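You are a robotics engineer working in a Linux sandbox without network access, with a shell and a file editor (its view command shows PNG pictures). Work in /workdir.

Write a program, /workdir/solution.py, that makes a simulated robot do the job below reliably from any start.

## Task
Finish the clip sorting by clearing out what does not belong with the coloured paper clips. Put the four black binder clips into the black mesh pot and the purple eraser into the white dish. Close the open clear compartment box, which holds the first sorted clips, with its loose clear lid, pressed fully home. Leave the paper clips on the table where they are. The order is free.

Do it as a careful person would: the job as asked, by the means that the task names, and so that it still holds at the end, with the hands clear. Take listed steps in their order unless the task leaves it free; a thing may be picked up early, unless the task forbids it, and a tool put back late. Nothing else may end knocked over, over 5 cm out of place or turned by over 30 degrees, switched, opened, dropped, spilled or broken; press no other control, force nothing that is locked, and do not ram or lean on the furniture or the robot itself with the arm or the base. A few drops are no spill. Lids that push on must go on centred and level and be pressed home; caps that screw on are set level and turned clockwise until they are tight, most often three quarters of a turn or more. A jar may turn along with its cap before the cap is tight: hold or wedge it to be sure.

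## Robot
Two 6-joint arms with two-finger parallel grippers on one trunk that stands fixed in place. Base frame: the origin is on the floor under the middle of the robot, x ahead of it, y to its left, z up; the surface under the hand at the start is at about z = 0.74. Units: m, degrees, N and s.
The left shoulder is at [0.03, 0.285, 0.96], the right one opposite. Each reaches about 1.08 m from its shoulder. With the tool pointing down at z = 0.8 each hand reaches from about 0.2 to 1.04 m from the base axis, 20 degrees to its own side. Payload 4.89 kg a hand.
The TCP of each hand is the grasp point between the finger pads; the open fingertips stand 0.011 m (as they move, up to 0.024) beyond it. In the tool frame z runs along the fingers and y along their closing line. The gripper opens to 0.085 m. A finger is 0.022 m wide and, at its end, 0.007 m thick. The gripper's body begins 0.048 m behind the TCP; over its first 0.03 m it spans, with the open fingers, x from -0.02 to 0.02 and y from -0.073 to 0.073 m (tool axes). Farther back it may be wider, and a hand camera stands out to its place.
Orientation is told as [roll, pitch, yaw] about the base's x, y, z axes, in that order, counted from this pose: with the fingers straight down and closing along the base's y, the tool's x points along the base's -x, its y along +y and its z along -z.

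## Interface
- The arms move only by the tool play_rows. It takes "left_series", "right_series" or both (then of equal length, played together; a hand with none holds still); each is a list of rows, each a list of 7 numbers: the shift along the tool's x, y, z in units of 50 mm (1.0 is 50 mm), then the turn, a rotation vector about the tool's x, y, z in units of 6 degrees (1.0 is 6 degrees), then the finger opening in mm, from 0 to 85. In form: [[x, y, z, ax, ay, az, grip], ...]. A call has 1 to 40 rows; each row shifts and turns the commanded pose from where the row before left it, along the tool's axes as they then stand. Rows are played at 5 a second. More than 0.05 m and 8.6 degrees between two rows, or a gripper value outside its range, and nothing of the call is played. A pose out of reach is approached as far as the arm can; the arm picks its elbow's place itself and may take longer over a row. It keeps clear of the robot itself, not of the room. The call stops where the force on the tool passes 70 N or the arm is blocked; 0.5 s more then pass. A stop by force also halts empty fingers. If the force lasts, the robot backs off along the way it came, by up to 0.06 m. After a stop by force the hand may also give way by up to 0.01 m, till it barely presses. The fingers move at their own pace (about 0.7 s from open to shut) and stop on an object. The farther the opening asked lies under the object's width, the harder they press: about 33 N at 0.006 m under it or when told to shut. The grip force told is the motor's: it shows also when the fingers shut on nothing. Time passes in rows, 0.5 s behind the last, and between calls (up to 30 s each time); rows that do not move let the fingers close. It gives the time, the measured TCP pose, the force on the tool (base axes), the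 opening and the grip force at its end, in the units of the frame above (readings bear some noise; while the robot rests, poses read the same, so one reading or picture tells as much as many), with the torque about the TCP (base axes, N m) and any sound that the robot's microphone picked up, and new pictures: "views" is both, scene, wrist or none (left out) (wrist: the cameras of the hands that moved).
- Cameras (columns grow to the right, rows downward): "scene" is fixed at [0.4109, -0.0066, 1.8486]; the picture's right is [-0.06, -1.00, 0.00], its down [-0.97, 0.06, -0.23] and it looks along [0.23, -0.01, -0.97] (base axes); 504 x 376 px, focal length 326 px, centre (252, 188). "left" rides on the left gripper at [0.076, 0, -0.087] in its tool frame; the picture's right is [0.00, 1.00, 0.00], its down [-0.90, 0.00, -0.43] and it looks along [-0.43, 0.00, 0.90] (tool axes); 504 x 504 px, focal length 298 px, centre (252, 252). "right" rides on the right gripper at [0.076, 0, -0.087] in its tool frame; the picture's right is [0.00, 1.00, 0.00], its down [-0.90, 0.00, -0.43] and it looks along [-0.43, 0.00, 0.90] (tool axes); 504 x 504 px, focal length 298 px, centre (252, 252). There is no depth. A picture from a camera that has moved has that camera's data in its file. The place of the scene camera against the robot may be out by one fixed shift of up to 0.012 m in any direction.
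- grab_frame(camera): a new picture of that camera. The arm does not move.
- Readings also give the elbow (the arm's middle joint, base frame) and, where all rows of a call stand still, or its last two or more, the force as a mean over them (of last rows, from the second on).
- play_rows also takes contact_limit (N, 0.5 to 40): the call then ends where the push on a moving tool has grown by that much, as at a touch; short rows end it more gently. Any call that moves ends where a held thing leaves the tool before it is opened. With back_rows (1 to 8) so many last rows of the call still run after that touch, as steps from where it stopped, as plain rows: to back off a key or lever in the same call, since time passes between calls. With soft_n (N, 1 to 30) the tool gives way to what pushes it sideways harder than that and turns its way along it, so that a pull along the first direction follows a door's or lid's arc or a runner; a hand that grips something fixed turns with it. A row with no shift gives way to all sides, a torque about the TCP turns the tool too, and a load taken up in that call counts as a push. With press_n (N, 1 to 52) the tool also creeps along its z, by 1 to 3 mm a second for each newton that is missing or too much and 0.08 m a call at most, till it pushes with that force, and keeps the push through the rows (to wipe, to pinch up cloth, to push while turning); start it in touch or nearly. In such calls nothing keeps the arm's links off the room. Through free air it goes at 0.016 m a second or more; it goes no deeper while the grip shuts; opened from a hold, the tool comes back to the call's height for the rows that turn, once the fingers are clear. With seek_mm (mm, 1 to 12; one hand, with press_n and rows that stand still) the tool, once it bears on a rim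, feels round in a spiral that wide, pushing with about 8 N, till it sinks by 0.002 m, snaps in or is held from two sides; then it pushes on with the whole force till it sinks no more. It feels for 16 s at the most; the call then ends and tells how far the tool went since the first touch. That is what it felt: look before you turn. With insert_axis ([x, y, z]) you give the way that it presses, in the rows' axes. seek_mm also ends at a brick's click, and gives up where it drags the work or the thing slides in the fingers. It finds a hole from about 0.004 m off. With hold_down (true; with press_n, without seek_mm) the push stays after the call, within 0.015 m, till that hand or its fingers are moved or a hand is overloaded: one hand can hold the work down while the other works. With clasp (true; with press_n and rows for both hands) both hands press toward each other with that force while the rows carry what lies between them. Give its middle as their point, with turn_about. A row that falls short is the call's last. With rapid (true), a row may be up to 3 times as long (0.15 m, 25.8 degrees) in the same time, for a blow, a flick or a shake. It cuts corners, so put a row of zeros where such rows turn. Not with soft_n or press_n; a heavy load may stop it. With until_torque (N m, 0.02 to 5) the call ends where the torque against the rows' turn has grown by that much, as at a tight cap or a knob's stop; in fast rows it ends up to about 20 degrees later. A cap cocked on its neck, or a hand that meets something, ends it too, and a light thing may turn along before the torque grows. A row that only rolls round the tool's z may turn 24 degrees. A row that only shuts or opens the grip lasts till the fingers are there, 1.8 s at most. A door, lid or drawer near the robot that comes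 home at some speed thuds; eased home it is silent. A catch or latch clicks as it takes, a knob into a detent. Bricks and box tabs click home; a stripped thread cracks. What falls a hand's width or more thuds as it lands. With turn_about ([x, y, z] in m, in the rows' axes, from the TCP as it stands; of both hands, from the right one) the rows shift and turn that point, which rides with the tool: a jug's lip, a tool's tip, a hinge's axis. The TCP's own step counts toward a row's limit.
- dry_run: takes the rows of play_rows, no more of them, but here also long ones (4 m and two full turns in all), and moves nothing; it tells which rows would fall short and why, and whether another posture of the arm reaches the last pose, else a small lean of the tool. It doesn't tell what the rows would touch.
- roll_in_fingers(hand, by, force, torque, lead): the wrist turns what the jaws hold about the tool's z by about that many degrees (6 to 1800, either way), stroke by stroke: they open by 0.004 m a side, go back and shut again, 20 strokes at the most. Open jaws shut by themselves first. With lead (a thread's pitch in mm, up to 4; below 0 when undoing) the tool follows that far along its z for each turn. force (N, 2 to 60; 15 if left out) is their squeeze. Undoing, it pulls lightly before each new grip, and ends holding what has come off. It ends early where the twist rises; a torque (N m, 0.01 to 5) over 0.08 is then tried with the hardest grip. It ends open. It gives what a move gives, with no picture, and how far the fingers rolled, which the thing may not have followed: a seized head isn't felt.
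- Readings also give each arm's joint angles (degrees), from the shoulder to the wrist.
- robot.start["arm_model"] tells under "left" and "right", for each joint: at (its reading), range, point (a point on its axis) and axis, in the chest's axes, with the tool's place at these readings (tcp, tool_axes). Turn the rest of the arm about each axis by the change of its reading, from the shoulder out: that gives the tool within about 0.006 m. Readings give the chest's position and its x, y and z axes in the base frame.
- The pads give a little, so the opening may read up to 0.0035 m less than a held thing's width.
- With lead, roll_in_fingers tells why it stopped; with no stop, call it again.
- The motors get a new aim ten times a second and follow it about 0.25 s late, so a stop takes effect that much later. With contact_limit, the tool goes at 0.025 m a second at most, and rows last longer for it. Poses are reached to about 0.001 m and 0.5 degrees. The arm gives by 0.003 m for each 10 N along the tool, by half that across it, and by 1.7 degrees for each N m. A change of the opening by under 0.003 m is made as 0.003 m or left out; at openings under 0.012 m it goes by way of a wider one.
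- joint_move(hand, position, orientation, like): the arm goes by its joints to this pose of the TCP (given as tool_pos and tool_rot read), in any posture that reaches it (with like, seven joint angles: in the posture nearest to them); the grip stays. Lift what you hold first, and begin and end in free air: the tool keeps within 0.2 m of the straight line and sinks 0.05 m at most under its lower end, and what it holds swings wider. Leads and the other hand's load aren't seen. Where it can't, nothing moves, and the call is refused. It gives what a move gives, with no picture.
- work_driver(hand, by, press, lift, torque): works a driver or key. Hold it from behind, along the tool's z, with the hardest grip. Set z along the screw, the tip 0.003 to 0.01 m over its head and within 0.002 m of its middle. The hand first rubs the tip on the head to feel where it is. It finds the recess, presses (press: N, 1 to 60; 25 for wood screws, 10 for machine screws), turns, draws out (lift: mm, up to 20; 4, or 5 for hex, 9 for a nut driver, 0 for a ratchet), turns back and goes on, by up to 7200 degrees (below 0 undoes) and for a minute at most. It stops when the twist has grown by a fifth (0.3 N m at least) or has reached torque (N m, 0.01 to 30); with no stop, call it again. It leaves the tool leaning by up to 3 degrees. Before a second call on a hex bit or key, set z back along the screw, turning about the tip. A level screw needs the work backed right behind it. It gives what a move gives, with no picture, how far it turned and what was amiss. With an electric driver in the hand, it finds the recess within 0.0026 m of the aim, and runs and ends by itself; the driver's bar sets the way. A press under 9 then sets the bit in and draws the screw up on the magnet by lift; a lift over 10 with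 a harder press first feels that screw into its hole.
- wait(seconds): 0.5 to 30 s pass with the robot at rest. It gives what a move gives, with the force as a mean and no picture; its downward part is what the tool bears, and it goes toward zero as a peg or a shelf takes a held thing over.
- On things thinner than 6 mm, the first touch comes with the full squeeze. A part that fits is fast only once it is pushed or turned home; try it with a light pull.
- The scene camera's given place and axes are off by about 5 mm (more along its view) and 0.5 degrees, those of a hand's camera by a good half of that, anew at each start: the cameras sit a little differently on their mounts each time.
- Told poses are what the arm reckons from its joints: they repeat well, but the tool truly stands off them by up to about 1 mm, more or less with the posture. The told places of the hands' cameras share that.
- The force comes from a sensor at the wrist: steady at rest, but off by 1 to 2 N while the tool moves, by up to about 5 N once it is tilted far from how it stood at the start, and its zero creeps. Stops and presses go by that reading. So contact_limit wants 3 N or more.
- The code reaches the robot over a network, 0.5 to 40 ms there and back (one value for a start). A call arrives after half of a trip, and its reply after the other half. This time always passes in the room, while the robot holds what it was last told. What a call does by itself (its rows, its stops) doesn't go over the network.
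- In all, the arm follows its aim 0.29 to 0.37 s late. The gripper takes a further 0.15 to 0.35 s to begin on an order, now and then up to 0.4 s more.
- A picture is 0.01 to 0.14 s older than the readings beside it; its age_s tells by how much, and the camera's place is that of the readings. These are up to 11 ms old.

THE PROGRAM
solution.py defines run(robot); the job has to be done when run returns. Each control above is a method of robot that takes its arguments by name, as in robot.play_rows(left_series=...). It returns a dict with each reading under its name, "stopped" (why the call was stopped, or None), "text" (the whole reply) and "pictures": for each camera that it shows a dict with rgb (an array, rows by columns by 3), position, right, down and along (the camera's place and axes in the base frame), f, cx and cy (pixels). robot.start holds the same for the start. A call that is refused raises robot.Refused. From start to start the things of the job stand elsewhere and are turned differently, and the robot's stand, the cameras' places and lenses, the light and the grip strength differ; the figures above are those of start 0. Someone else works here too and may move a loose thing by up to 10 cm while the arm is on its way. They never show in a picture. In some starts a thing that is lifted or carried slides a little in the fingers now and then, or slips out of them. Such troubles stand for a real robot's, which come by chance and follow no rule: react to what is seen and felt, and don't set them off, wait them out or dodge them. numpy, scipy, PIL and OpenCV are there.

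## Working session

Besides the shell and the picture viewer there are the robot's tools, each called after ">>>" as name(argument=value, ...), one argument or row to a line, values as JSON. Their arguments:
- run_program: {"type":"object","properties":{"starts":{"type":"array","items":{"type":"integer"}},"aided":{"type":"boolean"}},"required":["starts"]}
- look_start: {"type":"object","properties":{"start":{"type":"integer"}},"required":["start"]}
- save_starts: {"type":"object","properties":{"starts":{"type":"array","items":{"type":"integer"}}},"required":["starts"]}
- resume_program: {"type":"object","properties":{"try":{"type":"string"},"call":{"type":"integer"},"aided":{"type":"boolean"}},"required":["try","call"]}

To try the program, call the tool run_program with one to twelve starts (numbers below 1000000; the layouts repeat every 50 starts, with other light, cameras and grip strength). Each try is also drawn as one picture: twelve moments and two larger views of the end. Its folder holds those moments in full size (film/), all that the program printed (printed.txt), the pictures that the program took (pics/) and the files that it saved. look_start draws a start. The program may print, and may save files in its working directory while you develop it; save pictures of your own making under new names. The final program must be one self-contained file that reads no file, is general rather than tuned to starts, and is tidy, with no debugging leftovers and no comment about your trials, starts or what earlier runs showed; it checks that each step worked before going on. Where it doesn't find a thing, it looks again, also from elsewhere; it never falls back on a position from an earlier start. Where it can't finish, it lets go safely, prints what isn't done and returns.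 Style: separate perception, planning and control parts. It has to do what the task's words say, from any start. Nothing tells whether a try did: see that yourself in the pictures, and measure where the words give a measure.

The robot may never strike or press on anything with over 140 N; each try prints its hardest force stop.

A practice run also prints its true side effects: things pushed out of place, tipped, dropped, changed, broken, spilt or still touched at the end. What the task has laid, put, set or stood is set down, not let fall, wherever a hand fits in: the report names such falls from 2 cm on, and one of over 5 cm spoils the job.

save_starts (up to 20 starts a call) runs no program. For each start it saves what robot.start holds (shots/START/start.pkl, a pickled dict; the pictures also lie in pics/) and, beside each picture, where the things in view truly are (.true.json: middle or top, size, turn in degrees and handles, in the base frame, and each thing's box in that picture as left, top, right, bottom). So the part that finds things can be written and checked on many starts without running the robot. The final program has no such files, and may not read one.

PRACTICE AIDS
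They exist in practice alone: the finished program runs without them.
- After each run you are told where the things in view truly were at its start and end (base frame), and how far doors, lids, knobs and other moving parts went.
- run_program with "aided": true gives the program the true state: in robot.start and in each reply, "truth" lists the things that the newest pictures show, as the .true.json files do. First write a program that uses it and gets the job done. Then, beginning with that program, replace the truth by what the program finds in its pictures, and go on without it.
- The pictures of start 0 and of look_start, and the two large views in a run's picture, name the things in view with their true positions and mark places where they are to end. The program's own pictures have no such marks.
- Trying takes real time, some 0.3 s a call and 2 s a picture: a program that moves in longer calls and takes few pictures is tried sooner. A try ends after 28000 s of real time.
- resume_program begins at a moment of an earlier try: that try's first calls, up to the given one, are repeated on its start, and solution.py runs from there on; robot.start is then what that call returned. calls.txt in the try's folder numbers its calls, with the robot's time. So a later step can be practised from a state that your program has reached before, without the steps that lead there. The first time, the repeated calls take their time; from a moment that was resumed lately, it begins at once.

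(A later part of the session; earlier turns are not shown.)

```bash
cd /workdir; mkdir -p dev; cat > dev/tab.py <<'E'
import json,pickle,glob,numpy as np,os
for s in sorted(int(x) for x in os.listdir('shots')):
    d=pickle.load(open(f'shots/{s}/start.pkl','rb'))
    th={}
    for c in ('scene','left','right'):
        for t in json.load(open(f'shots/{s}/pics/000_{c}.true.json'))['things']:
            th[(t['name'],tuple(t['centre']))]=t
    p=d['pictures']
    print('==',s,'scene',p['scene']['position'],p['scene']['along'],p['scene']['f'],p['scene']['rgb'].shape,'L',d['left_tool_pos'],p['left']['f'],'R',d['right_tool_pos'],p['right']['f'], d['chest position'])
    for k in sorted(th):
        t=th[k]
        if t['name'] in('paper clip','tare key','power key'):continue
        print('   ',t['name'],t['centre'],t.get('size'),t.get('yaw'),t.get('tilt'),t.get('foot_top_z'))
E
python3 dev/tab.py | head -230
```

```text
== 0 scene [ 0.4109 -0.0066  1.8486] [ 0.2301 -0.0136 -0.9731] 325.9 (376, 504, 3) L [0.5317, 0.1779, 1.0986] 297.6 R [0.6567, -0.3344, 1.0817] 297.6 [0.0001, -0.0, 0.9599]
    binder clip [0.662, 0.024, 0.748] [0.032, 0.053, 0.017] -162.0 0 [0.74, 0.757]
    binder clip [0.769, -0.009, 0.748] [0.032, 0.053, 0.017] -139.0 0 [0.74, 0.757]
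    binder clip [0.81, 0.26, 0.748] [0.032, 0.053, 0.017] -178.0 0 [0.74, 0.757]
    binder clip [0.849, -0.104, 0.748] [0.032, 0.053, 0.017] -92.0 0 [0.74, 0.757]
    compartment box [0.49, 0.103, 0.75] [0.099, 0.055, 0.021] -90.0 0 [0.74, 0.761]
    counting scale [0.76, -0.285, 0.751] [0.11, 0.12, 0.022] -90.0 0 [0.74, 0.761]
    eraser [1.001, 0.213, 0.746] [0.062, 0.022, 0.012] -164.0 0 [0.74, 0.752]
    pen pot [0.61, -0.233, 0.789] [0.08, 0.08, 0.098] 86.0 0 [0.74, 0.838]
    pick-up magnet [0.75, -0.51, 0.77] [0.024, 0.024, 0.06] -90.0 0 [0.74, 0.8]
    weighing dish [0.994, -0.27, 0.752] [0.078, 0.076, 0.025] -13.0 0 [0.74, 0.765]
== 1 scene [ 0.9305 -0.0401  1.7994] [-0.3378  0.0214 -0.941 ] 386.2 (376, 504, 3) L [0.6582, 0.2301, 1.0795] 297.6 R [0.5303, -0.1816, 1.1299] 297.6 [0.0001, -0.0001, 0.96]
    binder clip [0.662, -0.005, 0.748] [0.032, 0.053, 0.017] 123.0 0 [0.74, 0.757]
    binder clip [0.742, -0.05, 0.748] [0.032, 0.053, 0.017] -157.0 0 [0.74, 0.757]
    binder clip [0.791, 0.225, 0.748] [0.032, 0.053, 0.017] -111.0 0 [0.74, 0.757]
    binder clip [0.89, -0.09, 0.748] [0.032, 0.053, 0.017] -90.0 0 [0.74, 0.757]
    box lid [0.54, -0.06, 0.743] [0.097, 0.059, 0.006] -90.0 0 [0.74, 0.746]
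    compartment box [0.49, 0.103, 0.75] [0.099, 0.055, 0.021] -90.0 0 [0.74, 0.761]
    eraser [0.722, 0.258, 0.746] [0.062, 0.022, 0.012] 79.0 0 [0.74, 0.752]
    outer white lead [0.868, 0.405, 0.743] None None None None
    pen pot [0.64, -0.151, 0.789] [0.08, 0.08, 0.098] -93.0 0 [0.74, 0.838]
    weighing dish [0.902, -0.257, 0.752] [0.078, 0.076, 0.025] 8.0 0 [0.74, 0.765]
== 2 scene [0.96   0.082  1.8581] [-0.2072 -0.1386 -0.9684] 372.8 (376, 504, 3) L [0.5757, 0.204, 1.1124] 297.6 R [0.5435, -0.2691, 1.1291] 297.6 [-0.0001, 0.0, 0.9599]
    binder clip [0.643, 0.077, 0.748] [0.032, 0.053, 0.017] -134.0 0 [0.74, 0.757]
    binder clip [0.864, 0.002, 0.748] [0.032, 0.053, 0.017] -118.0 0 [0.74, 0.757]
    binder clip [0.897, 0.265, 0.748] [0.032, 0.053, 0.017] 143.0 0 [0.74, 0.757]
    binder clip [0.954, -0.061, 0.748] [0.032, 0.053, 0.017] -88.0 0 [0.74, 0.757]
    box lid [0.59, -0.01, 0.743] [0.097, 0.059, 0.006] -90.0 0 [0.74, 0.746]
    compartment box [0.54, 0.153, 0.75] [0.099, 0.055, 0.021] -90.0 0 [0.74, 0.761]
    eraser [0.992, 0.286, 0.746] [0.062, 0.022, 0.012] 32.0 0 [0.74, 0.752]
    pen pot [0.608, -0.289, 0.789] [0.08, 0.08, 0.098] -137.0 0 [0.74, 0.838]
    weighing dish [1.099, -0.218, 0.752] [0.078, 0.076, 0.025] -102.0 0 [0.74, 0.765]
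== 3 scene [0.6249 0.2825 1.7775] [-0.0472 -0.2598 -0.9645] 481.0 (376, 504, 3) L [0.5375, 0.2823, 1.1086] 297.6 R [0.5579, -0.2286, 1.0574] 297.6 [0.0, 0.0001, 0.9601]
    binder clip [0.68, 0.058, 0.748] [0.032, 0.053, 0.017] 16.0 0 [0.74, 0.757]
    binder clip [0.811, 0.005, 0.748] [0.032, 0.053, 0.017] 0.0 0 [0.74, 0.757]
    binder clip [0.868, 0.246, 0.748] [0.032, 0.053, 0.017] -46.0 0 [0.74, 0.757]
    binder clip [0.888, -0.13, 0.748] [0.032, 0.053, 0.017] 175.0 0 [0.74, 0.757]
    box lid [0.54, -0.06, 0.743] [0.097, 0.059, 0.006] -90.0 0 [0.74, 0.746]
    compartment box [0.49, 0.103, 0.75] [0.099, 0.055, 0.021] -90.0 0 [0.74, 0.761]
    counting scale [0.76, -0.285, 0.751] [0.11, 0.12, 0.022] -90.0 0 [0.74, 0.761]
    eraser [0.987, 0.199, 0.746] [0.062, 0.022, 0.012] 142.0 0 [0.74, 0.752]
    pen pot [0.599, -0.269, 0.789] [0.08, 0.08, 0.098] 65.0 0 [0.74, 0.838]
    weighing dish [0.796, -0.115, 0.752] [0.078, 0.076, 0.025] -123.0 0 [0.74, 0.765]
== 4 scene [0.8803 0.0041 1.827 ] [-0.1636 -0.1099 -0.9804] 434.4 (376, 504, 3) L [0.5344, 0.169, 1.054] 297.6 R [0.5234, -0.1995, 1.0916] 297.6 [0.0001, -0.0001, 0.9601]
    binder clip [0.669, 0.011, 0.748] [0.032, 0.053, 0.017] -47.0 0 [0.74, 0.757]
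    binder clip [0.826, -0.016, 0.748] [0.032, 0.053, 0.017] 78.0 0 [0.74, 0.757]
    binder clip [0.922, 0.145, 0.748] [0.032, 0.053, 0.017] -91.0 0 [0.74, 0.757]
    binder clip [0.942, -0.17, 0.748] [0.032, 0.053, 0.017] 172.0 0 [0.74, 0.757]
    box lid [0.59, -0.06, 0.743] [0.097, 0.059, 0.006] -90.0 0 [0.74, 0.746]
    compartment box [0.54, 0.103, 0.75] [0.099, 0.055, 0.021] -90.0 0 [0.74, 0.761]
    eraser [0.807, 0.122, 0.746] [0.062, 0.022, 0.012] 78.0 0 [0.74, 0.752]
    pen pot [0.575, -0.204, 0.789] [0.08, 0.08, 0.098] 106.0 0 [0.74, 0.838]
    weighing dish [1.029, -0.299, 0.752] [0.078, 0.076, 0.025] -157.0 0 [0.74, 0.765]
== 5 scene [ 0.6389 -0.2973  1.8614] [ 0.0369  0.2227 -0.9742] 407.7 (376, 504, 3) L [0.5367, 0.162, 1.055] 297.6 R [0.5372, -0.3716, 1.1356] 297.6 [-0.0002, -0.0, 0.96]
    binder clip [0.613, -0.03, 0.748] [0.032, 0.053, 0.017] 21.0 0 [0.74, 0.757]
    binder clip [0.806, -0.081, 0.748] [0.032, 0.053, 0.017] 123.0 0 [0.74, 0.757]
    binder clip [0.85, 0.18, 0.748] [0.032, 0.053, 0.017] -149.0 0 [0.74, 0.757]
    binder clip [0.907, -0.124, 0.748] [0.032, 0.053, 0.017] -42.0 0 [0.74, 0.757]
    box lid [0.54, -0.11, 0.743] [0.097, 0.059, 0.006] -90.0 0 [0.74, 0.746]
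    compartment box [0.49, 0.053, 0.75] [0.099, 0.055, 0.021] -90.0 0 [0.74, 0.761]
    counting scale [0.76, -0.335, 0.751] [0.11, 0.12, 0.022] -90.0 0 [0.74, 0.761]
    eraser [0.724, -0.094, 0.746] [0.062, 0.022, 0.012] -2.0 0 [0.74, 0.752]
    pen pot [0.494, -0.271, 0.789] [0.08, 0.08, 0.098] 116.0 0 [0.74, 0.838]
    weighing dish [1.042, -0.246, 0.752] [0.078, 0.076, 0.025] 127.0 0 [0.74, 0.765]
== 6 scene [ 0.6637 -0.3061  1.8273] [-0.1094  0.247  -0.9628] 440.7 (376, 504, 3) L [0.5988, 0.1882, 1.0685] 297.6 R [0.6322, -0.3925, 1.1226] 297.6 [-0.0, 0.0001, 0.9599]
    binder clip [0.556, -0.018, 0.748] [0.032, 0.053, 0.017] 36.0 0 [0.74, 0.757]
    binder clip [0.65, -0.06, 0.748] [0.032, 0.053, 0.017] -60.0 0 [0.74, 0.757]
    binder clip [0.655, 0.152, 0.748] [0.032, 0.053, 0.017] 122.0 0 [0.74, 0.757]
    binder clip [0.727, -0.156, 0.748] [0.032, 0.053, 0.017] 111.0 0 [0.74, 0.757]
    compartment box [0.34, 0.053, 0.75] [0.099, 0.055, 0.021] -90.0 0 [0.74, 0.761]
    counting scale [0.61, -0.335, 0.751] [0.11, 0.12, 0.022] -90.0 0 [0.74, 0.761]
    eraser [0.791, 0.188, 0.746] [0.062, 0.022, 0.012] -38.0 0 [0.74, 0.752]
    inner white lead [0.708, 0.377, 0.743] None None None None
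    outer white lead [0.718, 0.355, 0.743] None None None None
    pen pot [0.58, -0.18, 0.789] [0.08, 0.08, 0.098] 142.0 0 [0.74, 0.838]
    short cardboard screen [0.888, -0.546, 0.935] [0.248, 0.397, 0.39] -90.0 0 [0.74, 1.13]
    weighing dish [0.92, -0.192, 0.752] [0.078, 0.076, 0.025] -108.0 0 [0.74, 0.765]
== 7 scene [ 0.9488 -0.0371  1.7605] [-3.585e-01  4.000e-04 -9.335e-01] 336.4 (376, 504, 3) L [0.5035, 0.2462, 1.0699] 297.6 R [0.4929, -0.2671, 1.0846] 297.6 [0.0001, 0.0001, 0.9599]
    binder clip [0.668, 0.019, 0.748] [0.032, 0.053, 0.017] 86.0 0 [0.74, 0.757]
    binder clip [0.75, -0.01, 0.748] [0.032, 0.053, 0.017] -60.0 0 [0.74, 0.757]
    binder clip [0.778, 0.22, 0.748] [0.032, 0.053, 0.017] 6.0 0 [0.74, 0.757]
    binder clip [0.826, -0.116, 0.748] [0.032, 0.053, 0.017] 76.0 0 [0.74, 0.757]
    box lid [0.49, -0.06, 0.743] [0.097, 0.059, 0.006] -90.0 0 [0.74, 0.746]
    compartment box [0.44, 0.103, 0.75] [0.099, 0.055, 0.021] -90.0 0 [0.74, 0.761]
    counting scale [0.71, -0.285, 0.751] [0.11, 0.12, 0.022] -90.0 0 [0.74, 0.761]
    eraser [0.928, 0.18, 0.746] [0.062, 0.022, 0.012] 155.0 0 [0.74, 0.752]
    pen pot [0.532, -0.344, 0.789] [0.08, 0.08, 0.098] -12.0 0 [0.74, 0.838]
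    weighing dish [0.954, -0.203, 0.752] [0.078, 0.076, 0.025] -134.0 0 [0.74, 0.765]
== 8 scene [ 1.067  -0.0829  1.8509] [-0.347   0.0502 -0.9365] 334.2 (376, 504, 3) L [0.5809, 0.2861, 1.0572] 297.6 R [0.4926, -0.2667, 1.1299] 297.6 [0.0001, 0.0002, 0.9601]
    binder clip [0.644, -0.011, 0.748] [0.032, 0.053, 0.017] 175.0 0 [0.74, 0.757]
    binder clip [0.751, -0.039, 0.748] [0.032, 0.053, 0.017] 28.0 0 [0.74, 0.757]
    binder clip [0.792, 0.221, 0.748] [0.032, 0.053, 0.017] 93.0 0 [0.74, 0.757]
    binder clip [0.85, -0.122, 0.748] [0.032, 0.053, 0.017] 92.0 0 [0.74, 0.757]
    box lid [0.54, -0.06, 0.743] [0.097, 0.059, 0.006] -90.0 0 [0.74, 0.746]
    compartment box [0.49, 0.103, 0.75] [0.099, 0.055, 0.021] -90.0 0 [0.74, 0.761]
    eraser [0.899, 0.25, 0.746] [0.062, 0.022, 0.012] -102.0 0 [0.74, 0.752]
    outer white lead [0.868, 0.405, 0.743] None None None None
    pen pot [0.55, -0.31, 0.789] [0.08, 0.08, 0.098] 148.0 0 [0.74, 0.838]
    weighing dish [1.05, -0.299, 0.752] [0.078, 0.076, 0.025] -52.0 0 [0.74, 0.765]
== 9 scene [0.8631 0.1868 1.8458] [-0.1283 -0.1963 -0.9721] 409.7 (376, 504, 3) L [0.5043, 0.2447, 1.0991] 297.6 R [0.5418, -0.1433, 1.0868] 297.6 [-0.0, -0.0, 0.96]
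    binder clip [0.752, 0.099, 0.748] [0.032, 0.053, 0.017] 44.0 0 [0.74, 0.757]
    binder clip [0.801, 0.028, 0.748] [0.032, 0.053, 0.017] -66.0 0 [0.74, 0.757]
    binder clip [0.901, 0.238, 0.748] [0.032, 0.053, 0.017] 167.0 0 [0.74, 0.757]
    binder clip [0.957, -0.03, 0.748] [0.032, 0.053, 0.017] -69.0 0 [0.74, 0.757]
    box lid [0.59, -0.01, 0.743] [0.097, 0.059, 0.006] -90.0 0 [0.74, 0.746]
    compartment box [0.54, 0.153, 0.75] [0.099, 0.055, 0.021] -90.0 0 [0.74, 0.761]
    counting scale [0.81, -0.235, 0.751] [0.11, 0.12, 0.022] -90.0 0 [0.74, 0.761]
    eraser [0.81, 0.313, 0.746] [0.062, 0.022, 0.012] 175.0 0 [0.74, 0.752]
    pen pot [0.557, -0.179, 0.789] [0.08, 0.08, 0.098] -143.0 0 [0.74, 0.838]
    weighing dish [1.068, -0.168, 0.752] [0.078, 0.076, 0.025] -74.0 0 [0.74, 0.765]
== 10 scene [0.7325 0.1008 1.8755] [-0.0226 -0.1234 -0.9921] 369.8 (376, 504, 3) L [0.5441, 0.2579, 1.1007] 297.6 R [0.6748, -0.2738, 1.0677] 297.6 [0.0, 0.0, 0.9601]
    binder clip [0.699, 0.041, 0.748] [0.032, 0.053, 0.017] 34.0 0 [0.74, 0.757]
    binder clip [0.785, -0.027, 0.748] [0.032, 0.053, 0.017] -31.0 0 [0.74, 0.757]
    binder clip [0.865, 0.248, 0.748] [0.032, 0.053, 0.017] -2.0 0 [0.74, 0.757]
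    binder clip [0.882, -0.069, 0.748] [0.032, 0.053, 0.017] 145.0 0 [0.74, 0.757]
    compartment box [0.49, 0.103, 0.75] [0.099, 0.055, 0.021] -90.0 0 [0.74, 0.761]
    counting scale [0.76, -0.285, 0.751] [0.11, 0.12, 0.022] -90.0 0 [0.74, 0.761]
    eraser [0.784, 0.269, 0.746] [0.062, 0.022, 0.012] 72.0 0 [0.74, 0.752]
    pen pot [0.541, -0.285, 0.789] [0.08, 0.08, 0.098] -130.0 0 [0.74, 0.838]
    pick-up magnet [0.75, -0.51, 0.77] [0.024, 0.024, 0.06] -90.0 0 [0.74, 0.8]
    weighing dish [1.078, -0.227, 0.752] [0.078, 0.076, 0.025] 0.0 0 [0.74, 0.765]
== 11 scene [0.8185 0.1908 1.8437] [-0.1373 -0.2467 -0.9593] 397.6 (376, 504, 3) L [0.5657, 0.2063, 1.0551] 297.6 R [0.5186, -0.2105, 1.1167] 297.6 [0.0001, 0.0, 0.96]
    binder clip [0.571, 0.033, 0.748] [0.032, 0.053, 0.017] -19.0 0 [0.74, 0.757]
    binder clip [0.767, -0.063, 0.748] [0.032, 0.053, 0.017] -35.0 0 [0.74, 0.757]
    binder clip [0.86, 0.197, 0.748] [0.032, 0.053, 0.017] -78.0 0 [0.74, 0.757]
    binder clip [0.89, -0.09, 0.748] [0.032, 0.053, 0.017] -90.0 0 [0.74, 0.757]
    box lid [0.54, -0.06, 0.743] [0.097, 0.059, 0.006] -90.0 0 [0.74, 0.746]
    compartment box [0.49, 0.103, 0.75] [0.099, 0.055, 0.021] -90.0 0 [0.74, 0.761]
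    counting scale [0.76, -0.285, 0.751] [0.11, 0.12, 0.022] -90.0 0 [0.74, 0.761]
    eraser [0.791, 0.156, 0.746] [0.062, 0.022, 0.012] -104.0 0 [0.74, 0.752]
    pen pot [0.575, -0.258, 0.789] [0.08, 0.08, 0.098] -128.0 0 [0.74, 0.838]
    weighing dish [1.043, -0.238, 0.752] [0.078, 0.076, 0.025] -142.0 0 [0.74, 0.765]
== 12 scene [ 0.4687 -0.1191  1.8738] [ 0.0866  0.1865 -0.9786] 416.8 (376, 504, 3) L [0.5919, 0.2593, 1.0979] 297.6 R [0.548, -0.2977, 1.1566] 297.6 [0.0, 0.0, 0.9599]
    binder clip [0.416, -0.03, 0.748] [0.032, 0.053, 0.017] 87.0 0 [0.74, 0.757]
    binder clip [0.672, -0.055, 0.748] [0.032, 0.053, 0.017] -121.0 0 [0.74, 0.757]
    binder clip [0.677, 0.197, 0.748] [0.032, 0.053, 0.017] 30.0 0 [0.74, 0.757]
    binder clip [0.762, -0.111, 0.748] [0.032, 0.053, 0.017] -83.0 0 [0.74, 0.757]
    blue-edged board [0.987, 0.275, 0.948] None None None None
    compartment box [0.34, 0.053, 0.75] [0.099, 0.055, 0.021] -90.0 0 [0.74, 0.761]
    counting scale [0.61, -0.335, 0.751] [0.11, 0.12, 0.022] -90.0 0 [0.74, 0.761]
    eraser [0.605, 0.116, 0.746] [0.062, 0.022, 0.012] 133.0 0 [0.74, 0.752]
    inner white lead [0.708, 0.377, 0.743] None None None None
    outer white lead [0.718, 0.355, 0.743] None None None None
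    pen pot [0.522, -0.183, 0.789] [0.08, 0.08, 0.098] -103.0 0 [0.74, 0.838]
    weighing dish [0.921, -0.088, 0.752] [0.078, 0.076, 0.025] -134.0 0 [0.74, 0.765]
== 13 scene [0.8358 0.1411 1.815 ] [-0.1826 -0.1612 -0.9699] 510.3 (376, 504, 3) L [0.5318, 0.1773, 1.1508] 297.6 R [0.6247, -0.2313, 1.0573] 297.6 [0.0001, -0.0001, 0.9601]
    binder clip [0.606, 0.045, 0.748] [0.032, 0.053, 0.017] -32.0 0 [0.74, 0.757]
    binder clip [0.774, 0.002, 0.748] [0.032, 0.053, 0.017] 109.0 0 [0.74, 0.757]
    binder clip [0.839, 0.198, 0.748] [0.032, 0.053, 0.017] -132.0 0 [0.74, 0.757]
    binder clip [0.873, -0.104, 0.748] [0.032, 0.053, 0.017] -165.0 0 [0.74, 0.757]
    box lid [0.54, -0.06, 0.743] [0.097, 0.059, 0.006] -90.0 0 [0.74, 0.746]
    compartment box [0.49, 0.103, 0.75] [0.099, 0.055, 0.021] -90.0 0 [0.74, 0.761]
    counting scale [0.76, -0.285, 0.751] [0.11, 0.12, 0.022] -90.0 0 [0.74, 0.761]
    eraser [0.834, 0.098, 0.746] [0.062, 0.022, 0.012] 6.0 0 [0.74, 0.752]
    pen pot [0.738, -0.145, 0.789] [0.08, 0.08, 0.098] -27.0 0 [0.74, 0.838]
    pick-up magnet [0.75, -0.51, 0.77] [0.024, 0.024, 0.06] -90.0 0 [0.74, 0.8]
    weighing dish [1.023, -0.069, 0.752] [0.078, 0.076, 0.025] 2.0 0 [0.74, 0.765]
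== 14 scene [0.3265 0.1591 1.8454] [ 0.2766 -0.0349 -0.9603] 327.9 (376, 504, 3) L [0.6576, 0.3828, 1.0793] 297.6 R [0.5267, -0.1909, 1.1441] 297.6 [-0.0, 0.0, 0.96]
    binder clip [0.571, 0.076, 0.748] [0.032, 0.053, 0.017] -178.0 0 [0.74, 0.757]
    binder clip [0.699, 0.022, 0.748] [0.032, 0.053, 0.017] -81.0 0 [0.74, 0.757]
    binder clip [0.762, 0.248, 0.748] [0.032, 0.053, 0.017] -84.0 0 [0.74, 0.757]
    binder clip [0.825, -0.087, 0.748] [0.032, 0.053, 0.017] 0.0 0 [0.74, 0.757]
    blue-edged board [1.087, 0.375, 0.948] None None None None
    box lid [0.49, -0.01, 0.743] [0.097, 0.059, 0.006] -90.0 0 [0.74, 0.746]
    compartment box [0.44, 0.153, 0.75] [0.099, 0.055, 0.021] -90.0 0 [0.74, 0.761]
    counting scale [0.71, -0.235, 0.751] [0.11, 0.12, 0.022] -90.0 0 [0.74, 0.761]
    eraser [0.772, 0.334, 0.746] [0.062, 0.022, 0.012] -2.0 0 [0.74, 0.752]
    inner white lead [0.808, 0.478, 0.743] None None None None
    outer white lead [0.818, 0.455, 0.743] None None None None
    pen pot [0.547, -0.17, 0.789] [0.08, 0.08, 0.098] 167.0 0 [0.74, 0.838]
    weighing dish [0.944, -0.117, 0.752] [0.078, 0.076, 0.025] -151.0 0 [0.74, 0.765]
== 15 scene [ 0.8568 -0.1155  1.8305] [-0.2416  0.056  -0.9688] 342.4 (376, 504, 3) L [0.578, 0.2558, 1.092] 297.6 R [0.5175, -0.3226, 1.1] 297.6 [0.0, -0.0, 0.9599]
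    binder clip [0.717, 0.022, 0.748] [0.032, 0.053, 0.017] -59.0 0 [0.74, 0.757]
    binder clip [0.769, -0.059, 0.748] [0.032, 0.053, 0.017] -148.0 0 [0.74, 0.757]
    binder clip [0.808, 0.24, 0.748] [0.032, 0.053, 0.017] 124.0 0 [0.74, 0.757]
    binder clip [0.891, -0.08, 0.748] [0.032, 0.053, 0.017] -29.0 0 [0.74, 0.757]
    box lid [0.54, -0.06, 0.743] [0.097, 0.059, 0.006] -90.0 0 [0.74, 0.746]
    compartment box [0.49, 0.103, 0.75] [0.099, 0.055, 0.021] -90.0 0 [0.74, 0.761]
    counting scale [0.76, -0.285, 0.751] [0.11, 0.12, 0.022] -90.0 0 [0.74, 0.761]
    eraser [0.789, -0.125, 0.746] [0.062, 0.022, 0.012] -16.0 0 [0.74, 0.752]
    pen pot [0.613, -0.215, 0.789] [0.08, 0.08, 0.098] 53.0 0 [0.74, 0.838]
    weighing dish [0.927, -0.302, 0.752] [0.078, 0.076, 0.025] -148.0 0 [0.74, 0.765]
== 16 scene [ 0.9985 -0.1272  1.809 ] [-0.3592  0.0365 -0.9325] 329.5 (376, 504, 3) L [0.5274, 0.1886, 1.1541] 297.6 R [0.483, -0.2854, 1.124] 297.6 [-0.0001, -0.0, 0.9601]
    binder clip [0.584, -0.04, 0.748] [0.032, 0.053, 0.017] -86.0 0 [0.74, 0.757]
    binder clip [0.727, -0.092, 0.748] [0.032, 0.053, 0.017] -75.0 0 [0.74, 0.757]
    binder clip [0.802, 0.168, 0.748] [0.032, 0.053, 0.017] -157.0 0 [0.74, 0.757]
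    binder clip [0.809, -0.149, 0.748] [0.032, 0.053, 0.017] 32.0 0 [0.74, 0.757]
    box lid [0.49, -0.11, 0.743] [0.097, 0.059, 0.006] -90.0 0 [0.74, 0.746]
    compartment box [0.44, 0.053, 0.75] [0.099, 0.055, 0.021] -90.0 0 [0.74, 0.761]
    counting scale [0.71, -0.335, 0.751] [0.11, 0.12, 0.022] -90.0 0 [0.74, 0.761]
    eraser [0.889, 0.178, 0.746] [0.062, 0.022, 0.012] 16.0 0 [0.74, 0.752]
    pen pot [0.498, -0.397, 0.789] [0.08, 0.08, 0.098] -62.0 0 [0.74, 0.838]
    weighing dish [0.993, -0.264, 0.752] [0.078, 0.076, 0.025] 139.0 0 [0.74, 0.765]
== 17 scene [ 0.2329 -0.1673  1.806 ] [ 0.3338  0.1901 -0.9233] 450.0 (376, 504, 3) L [0.4996, 0.2547, 1.1059] 297.6 R [0.572, -0.2337, 1.1398] 297.6 [-0.0, -0.0001, 0.96]
    binder clip [0.476, 0.02, 0.748] [0.032, 0.053, 0.017] 20.0 0 [0.74, 0.757]
    binder clip [0.664, -0.083, 0.748] [0.032, 0.053, 0.017] -94.0 0 [0.74, 0.757]
    binder clip [0.723, 0.154, 0.748] [0.032, 0.053, 0.017] 153.0 0 [0.74, 0.757]
    binder clip [0.802, -0.102, 0.748] [0.032, 0.053, 0.017] -88.0 0 [0.74, 0.757]
    compartment box [0.39, 0.103, 0.75] [0.099, 0.055, 0.021] -90.0 0 [0.74, 0.761]
    counting scale [0.66, -0.285, 0.751] [0.11, 0.12, 0.022] -90.0 0 [0.74, 0.761]
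    eraser [0.739, 0.272, 0.746] [0.062, 0.022, 0.012] -75.0 0 [0.74, 0.752]
    pen pot [0.53, -0.232, 0.789] [0.08, 0.08, 0.098] -103.0 0 [0.74, 0.838]
    weighing dish [0.94, -0.145, 0.752] [0.078, 0.076, 0.025] 54.0 0 [0.74, 0.765]
== 18 scene [ 0.8793 -0.1121  1.7983] [-0.2701  0.1002 -0.9576] 319.4 (376, 504, 3) L [0.5616, 0.2848, 1.114] 297.6 R [0.5156, -0.2202, 1.1233] 297.6 [-0.0, 0.0001, 0.9602]
    binder clip [0.673, 0.04, 0.748] [0.032, 0.053, 0.017] 67.0 0 [0.74, 0.757]
    binder clip [0.693, -0.039, 0.748] [0.032, 0.053, 0.017] 91.0 0 [0.74, 0.757]
    binder clip [0.797, 0.268, 0.748] [0.032, 0.053, 0.017] -53.0 0 [0.74, 0.757]
    binder clip [0.825, -0.114, 0.748] [0.032, 0.053, 0.017] 105.0 0 [0.74, 0.757]
    box lid [0.49, -0.06, 0.743] [0.097, 0.059, 0.006] -90.0 0 [0.74, 0.746]
    compartment box [0.44, 0.103, 0.75] [0.099, 0.055, 0.021] -90.0 0 [0.74, 0.761]
    counting scale [0.71, -0.285, 0.751] [0.11, 0.12, 0.022] -90.0 0 [0.74, 0.761]
    eraser [0.67, 0.115, 0.746] [0.062, 0.022, 0.012] -84.0 0 [0.74, 0.752]
    pen pot [0.434, -0.271, 0.789] [0.08, 0.08, 0.098] 13.0 0 [0.74, 0.838]
    weighing dish [0.994, -0.08, 0.752] [0.078, 0.076, 0.025] 111.0 0 [0.74, 0.765]
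== 19 scene [0.9196 0.0061 1.7938] [-0.2893 -0.0598 -0.9554] 422.7 (376, 504, 3) L [0.5098, 0.2342, 1.1016] 297.6 R [0.4991, -0.2554, 1.0798] 297.6 [-0.0001, -0.0001, 0.9601]
    binder clip [0.719, 0.027, 0.748] [0.032, 0.053, 0.017] 70.0 0 [0.74, 0.757]
    binder clip [0.867, -0.03, 0.748] [0.032, 0.053, 0.017] -4.0 0 [0.74, 0.757]
    binder clip [0.909, 0.236, 0.748] [0.032, 0.053, 0.017] -2.0 0 [0.74, 0.757]
    binder clip [0.94, -0.09, 0.748] [0.032, 0.053, 0.017] -90.0 0 [0.74, 0.757]
    box lid [0.59, -0.06, 0.743] [0.097, 0.059, 0.006] -90.0 0 [0.74, 0.746]
    compartment box [0.54, 0.103, 0.75] [0.099, 0.055, 0.021] -90.0 0 [0.74, 0.761]
    eraser [0.784, -0.037, 0.746] [0.062, 0.022, 0.012] 158.0 0 [0.74, 0.752]
    pen pot [0.524, -0.246, 0.789] [0.08, 0.08, 0.098] 6.0 0 [0.74, 0.838]
    weighing dish [0.948, -0.264, 0.752] [0.078, 0.076, 0.025] -10.0 0 [0.74, 0.765]
== 20 scene [ 0.921  -0.0326  1.7799] [-0.26   -0.0841 -0.9619] 365.5 (376, 504, 3) L [0.5423, 0.1427, 1.1003] 297.6 R [0.6639, -0.4033, 1.0994] 297.6 [-0.0, 0.0, 0.9601]
    binder clip [0.673, -0.047, 0.748] [0.032, 0.053, 0.017] -94.0 0 [0.74, 0.757]
    binder clip [0.775, -0.098, 0.748] [0.032, 0.053, 0.017] -41.0 0 [0.74, 0.757]
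    binder clip [0.823, 0.147, 0.748] [0.032, 0.053, 0.017] -40.0 0 [0.74, 0.757]
    binder clip [0.844, -0.208, 0.748] [0.032, 0.053, 0.017] -5.0 0 [0.74, 0.757]
    compartment box [0.49, 0.053, 0.75] [0.099, 0.055, 0.021] -90.0 0 [0.74, 0.761]
```

```bash
cd /workdir; cat > dev/mont.py <<'E'
import sys,cv2,numpy as np
def mont(paths,cols,out,scale=1.0,labels=None):
    ims=[cv2.imread(p) if isinstance(p,str) else p for p in paths]
    ims=[cv2.resize(i,None,fx=scale,fy=scale,interpolation=cv2.INTER_CUBIC if scale>1 else cv2.INTER_AREA) if scale!=1 else i.copy() for i in ims]
    h=max(i.shape[0] for i in ims);w=max(i.shape[1] for i in ims)
    rows=(len(ims)+cols-1)//cols
    M=np.zeros((rows*h,cols*w,3),np.uint8)
    for k,i in enumerate(ims):
        if i.ndim==2:i=cv2.cvtColor(i,cv2.COLOR_GRAY2BGR)
        if labels: cv2.putText(i,str(labels[k]),(3,14),0,0.5,(0,255,255),1)
        M[k//cols*h:k//cols*h+i.shape[0],k%cols*w:k%cols*w+i.shape[1]]=i
    cv2.imwrite(out,M)
if __name__=='__main__':
    mont(sys.argv[4:],int(sys.argv[2]),sys.argv[1],float(sys.argv[3]),[p.split('/')[-1][:-4] for p in sys.argv[4:]])
E
mkdir -p view; python3 - <<'E'
import sys; sys.path.insert(0,'dev')
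from mont import mont
mont([f'shots/{s}/pics/000_scene.png' for s in range(12)],3,'view/scenes.png',labels=list(range(12)))
mont([f'shots/{s}/pics/000_{c}.png' for s in (0,3,6) for c in ('right','left')],2,'view/w.png')
E
```

```text
(no output)
```

View /workdir/view/scenes.png

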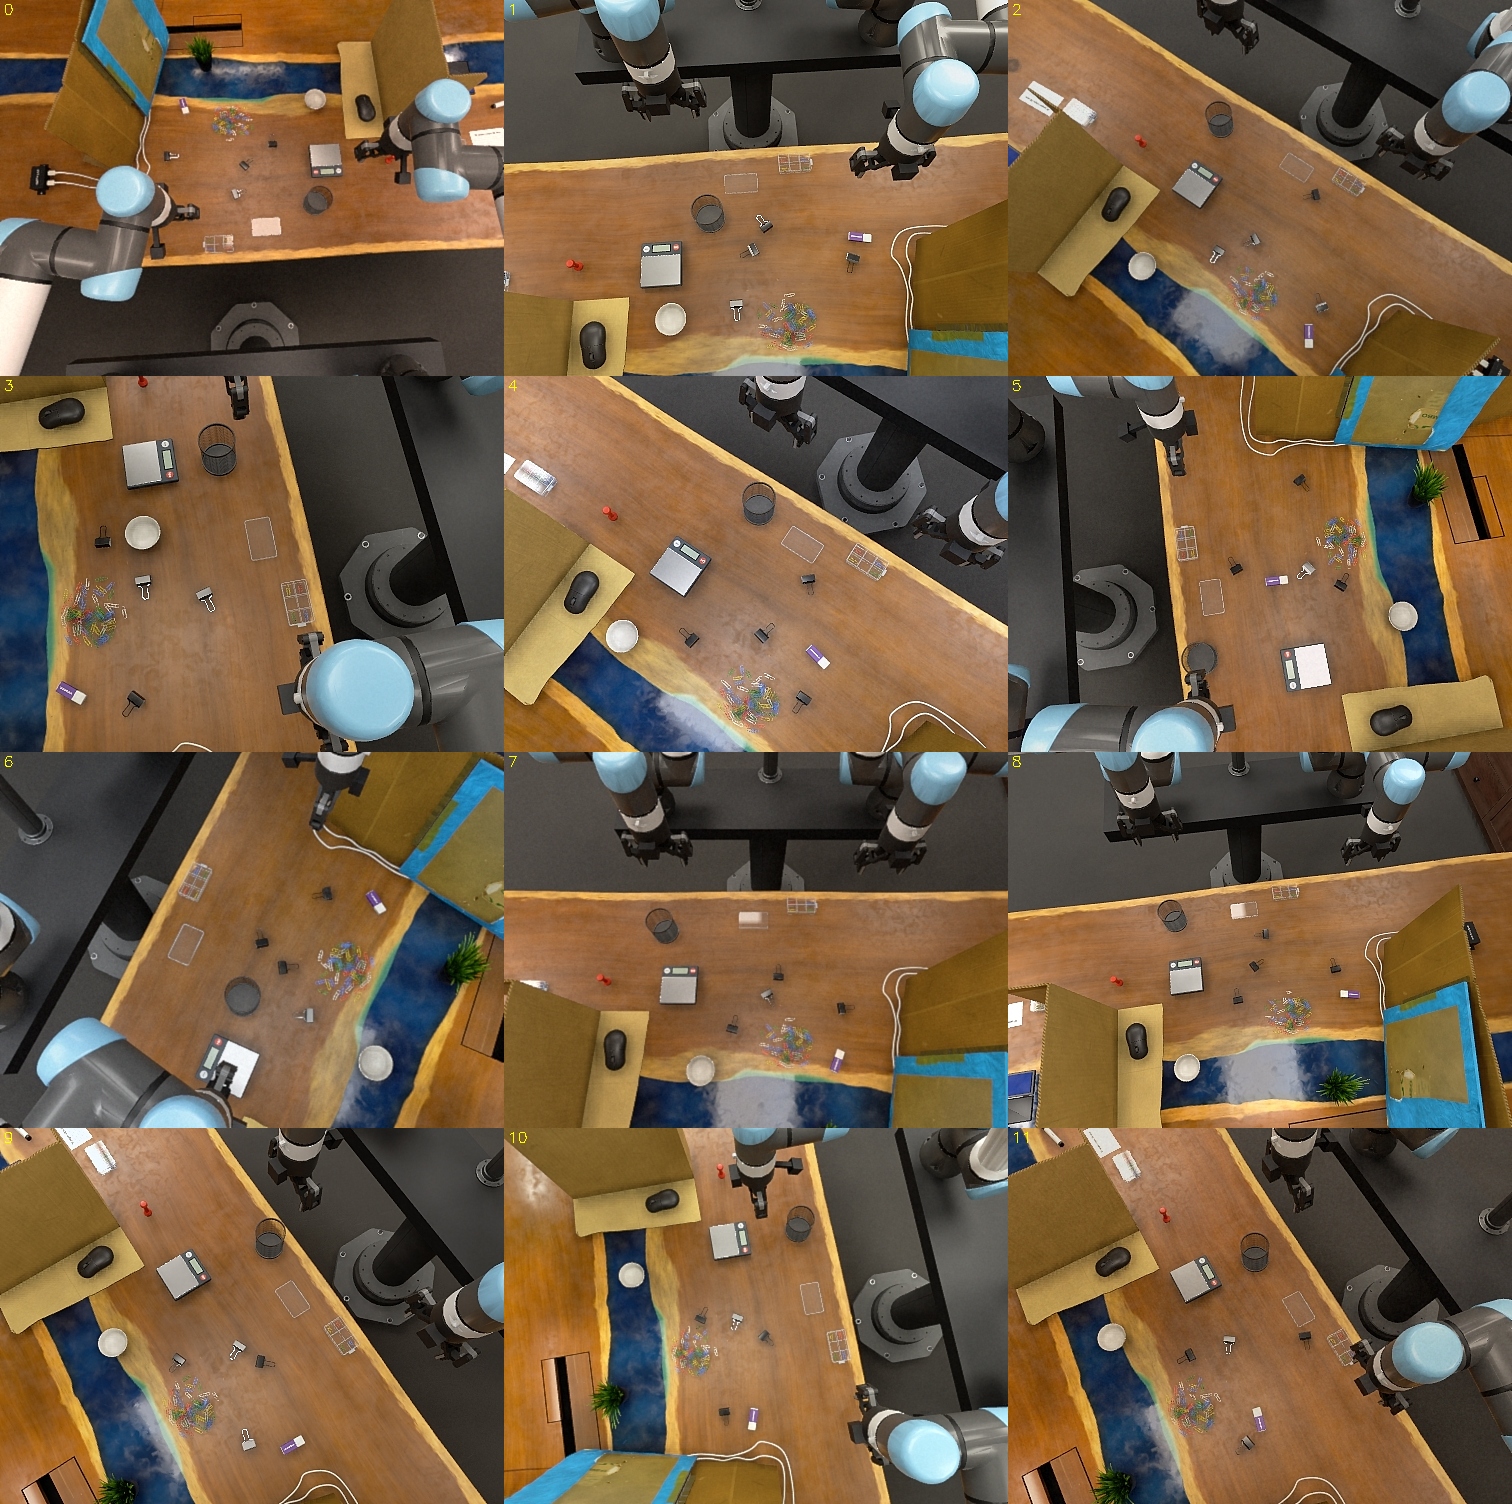

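View /workdir/view/w.png

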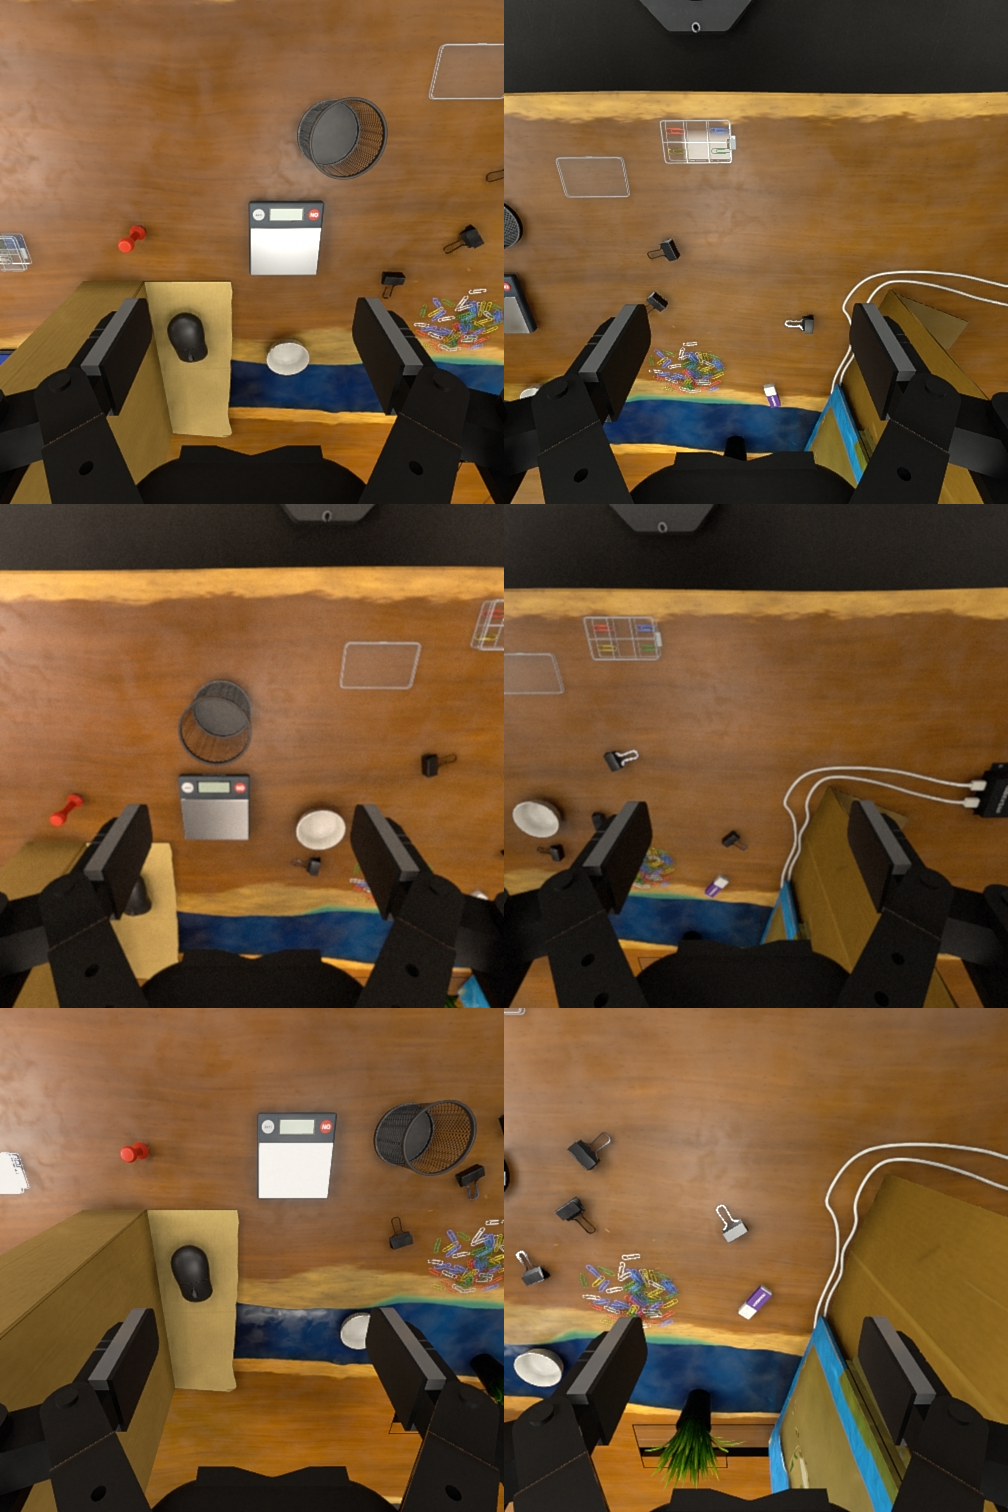

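```bash
cd /workdir; cat > dev/common.py <<'E'
import json,pickle,numpy as np,cv2,os
def start(s): return pickle.load(open(f'/workdir/shots/{s}/start.pkl','rb'))
def truth(s):
    th={}
    for c in ('scene','left','right'):
        for t in json.load(open(f'/workdir/shots/{s}/pics/000_{c}.true.json'))['things']:
            th[(t['name'],tuple(t['centre']))]=t
    return list(th.values())
def offset(s):
    b=[t for t in truth(s) if t['name']=='compartment box'][0]['centre']
    return np.array([b[0]-0.49,b[1]-0.103,0])
def proj(p,P):
    d=np.asarray(P,float)-p['position']
    z=d@p['along']
    return np.stack([p['cx']+p['f']*(d@p['right'])/z,p['cy']+p['f']*(d@p['down'])/z],-1)
def ray(p,uv):
    uv=np.asarray(uv,float)
    return p['along']+((uv[...,0:1]-p['cx'])*p['right']+(uv[...,1:2]-p['cy'])*p['down'])/p['f']
def ortho(p,x0,x1,y0,y1,res,z=0.74):
    xs=np.arange(x1,x0,-res);ys=np.arange(y1,y0,-res)
    X,Y=np.meshgrid(xs,ys,indexing='ij')
    uv=proj(p,np.stack([X,Y,np.full_like(X,z)],-1)).astype(np.float32)-0.5
    return cv2.remap(p['rgb'],uv[...,0],uv[...,1],cv2.INTER_CUBIC)
def loadpic(path):
    p={k:(np.array(v) if isinstance(v,list) else v) for k,v in json.load(open(path[:-4]+'.json')).items()}
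    p['rgb']=cv2.imread(path)[...,::-1].copy()
    return p
E
python3 - <<'E'
import sys; sys.path.insert(0,'dev')
from common import *
import matplotlib
E
python3 - <<'E'
import sys; sys.path.insert(0,'dev')
from common import *
ims=[]
for s in range(30):
    o=offset(s); p=start(s)['pictures']['scene']
    im=ortho(p,0.35+o[0],1.45+o[0],-0.8+o[1],0.8+o[1],0.00125).astype(float)
    im[im.sum(-1)==0]=np.nan
    ims.append(im[:880,:1280])
M=np.nan_to_num(np.nanmedian(ims,0)).astype(np.uint8)[...,::-1].copy()
col={'binder clip':(0,0,0),'eraser':(255,0,200),'pen pot':(0,255,0),'weighing dish':(255,255,255),'box lid':(255,255,0)}
for s in range(30):
    o=offset(s)
    for t in truth(s):
        if t['name'] in col:
            c=np.array(t['centre'])-o
            cv2.circle(M,(int((0.8-c[1])/0.00125),int((1.45-c[0])/0.00125)),4,col[t['name']],-1)
for x in np.arange(0.4,1.45,0.1):
    r=int((1.45-x)/0.00125);cv2.line(M,(0,r),(1280,r),(120,120,120),1);cv2.putText(M,f'{x:.1f}',(2,r),0,0.5,(0,255,255))
for y in np.arange(-0.7,0.8,0.1):
    r=int((0.8-y)/0.00125);cv2.line(M,(r,0),(r,880),(120,120,120),1);cv2.putText(M,f'{y:.1f}',(r,870),0,0.5,(0,255,255))
cv2.imwrite('view/med.png',M)
for s in range(30):
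    o=offset(s); T=truth(s)
    g=lambda n:[t['centre'][:2] for t in T if t['name']==n]
    print(s,o[:2].round(2),'er',g('eraser'),'dish',g('weighing dish'),'dR %.3f'%np.hypot(*(np.array(g('weighing dish')[0])-[0.06,-0.42])),'pot',g('pen pot'),[ (t['name'],t['centre'],t.get('size')) for t in T if 'board' in t['name']])
E
```

```text
Traceback (most recent call last):
  File "<stdin>", line 3, in <module>
ModuleNotFoundError: No module named 'matplotlib'
bash:  1102 Killed                     python3 - <<'E'
import sys; sys.path.insert(0,'dev')
from common import *
ims=[]
for s in range(30):
    o=offset(s); p=start(s)['pictures']['scene']
    im=ortho(p,0.35+o[0],1.45+o[0],-0.8+o[1],0.8+o[1],0.00125).astype(float)
    im[im.sum(-1)==0]=np.nan
    ims.append(im[:880,:1280])
M=np.nan_to_num(np.nanmedian(ims,0)).astype(np.uint8)[...,::-1].copy()
col={'binder clip':(0,0,0),'eraser':(255,0,200),'pen pot':(0,255,0),'weighing dish':(255,255,255),'box lid':(255,255,0)}
for s in range(30):
    o=offset(s)
    for t in truth(s):
        if t['name'] in col:
            c=np.array(t['centre'])-o
            cv2.circle(M,(int((0.8-c[1])/0.00125),int((1.45-c[0])/0.00125)),4,col[t['name']],-1)
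for x in np.arange(0.4,1.45,0.1):
    r=int((1.45-x)/0.00125);cv2.line(M,(0,r),(1280,r),(120,120,120),1);cv2.putText(M,f'{x:.1f}',(2,r),0,0.5,(0,255,255))
for y in np.arange(-0.7,0.8,0.1):
    r=int((0.8-y)/0.00125);cv2.line(M,(r,0),(r,880),(120,120,120),1);cv2.putText(M,f'{y:.1f}',(r,870),0,0.5,(0,255,255))
cv2.imwrite('view/med.png',M)
for s in range(30):
    o=offset(s); T=truth(s)
    g=lambda n:[t['centre'][:2] for t in T if t['name']==n]
    print(s,o[:2].round(2),'er',g('eraser'),'dish',g('weighing dish'),'dR %.3f'%np.hypot(*(np.array(g('weighing dish')[0])-[0.06,-0.42])),'pot',g('pen pot'),[ (t['name'],t['centre'],t.get('size')) for t in T if 'board' in t['name']])
E
```

View /workdir/view/med.png

```text
The path /workdir/view/med.png does not exist. Please provide a valid path.
```

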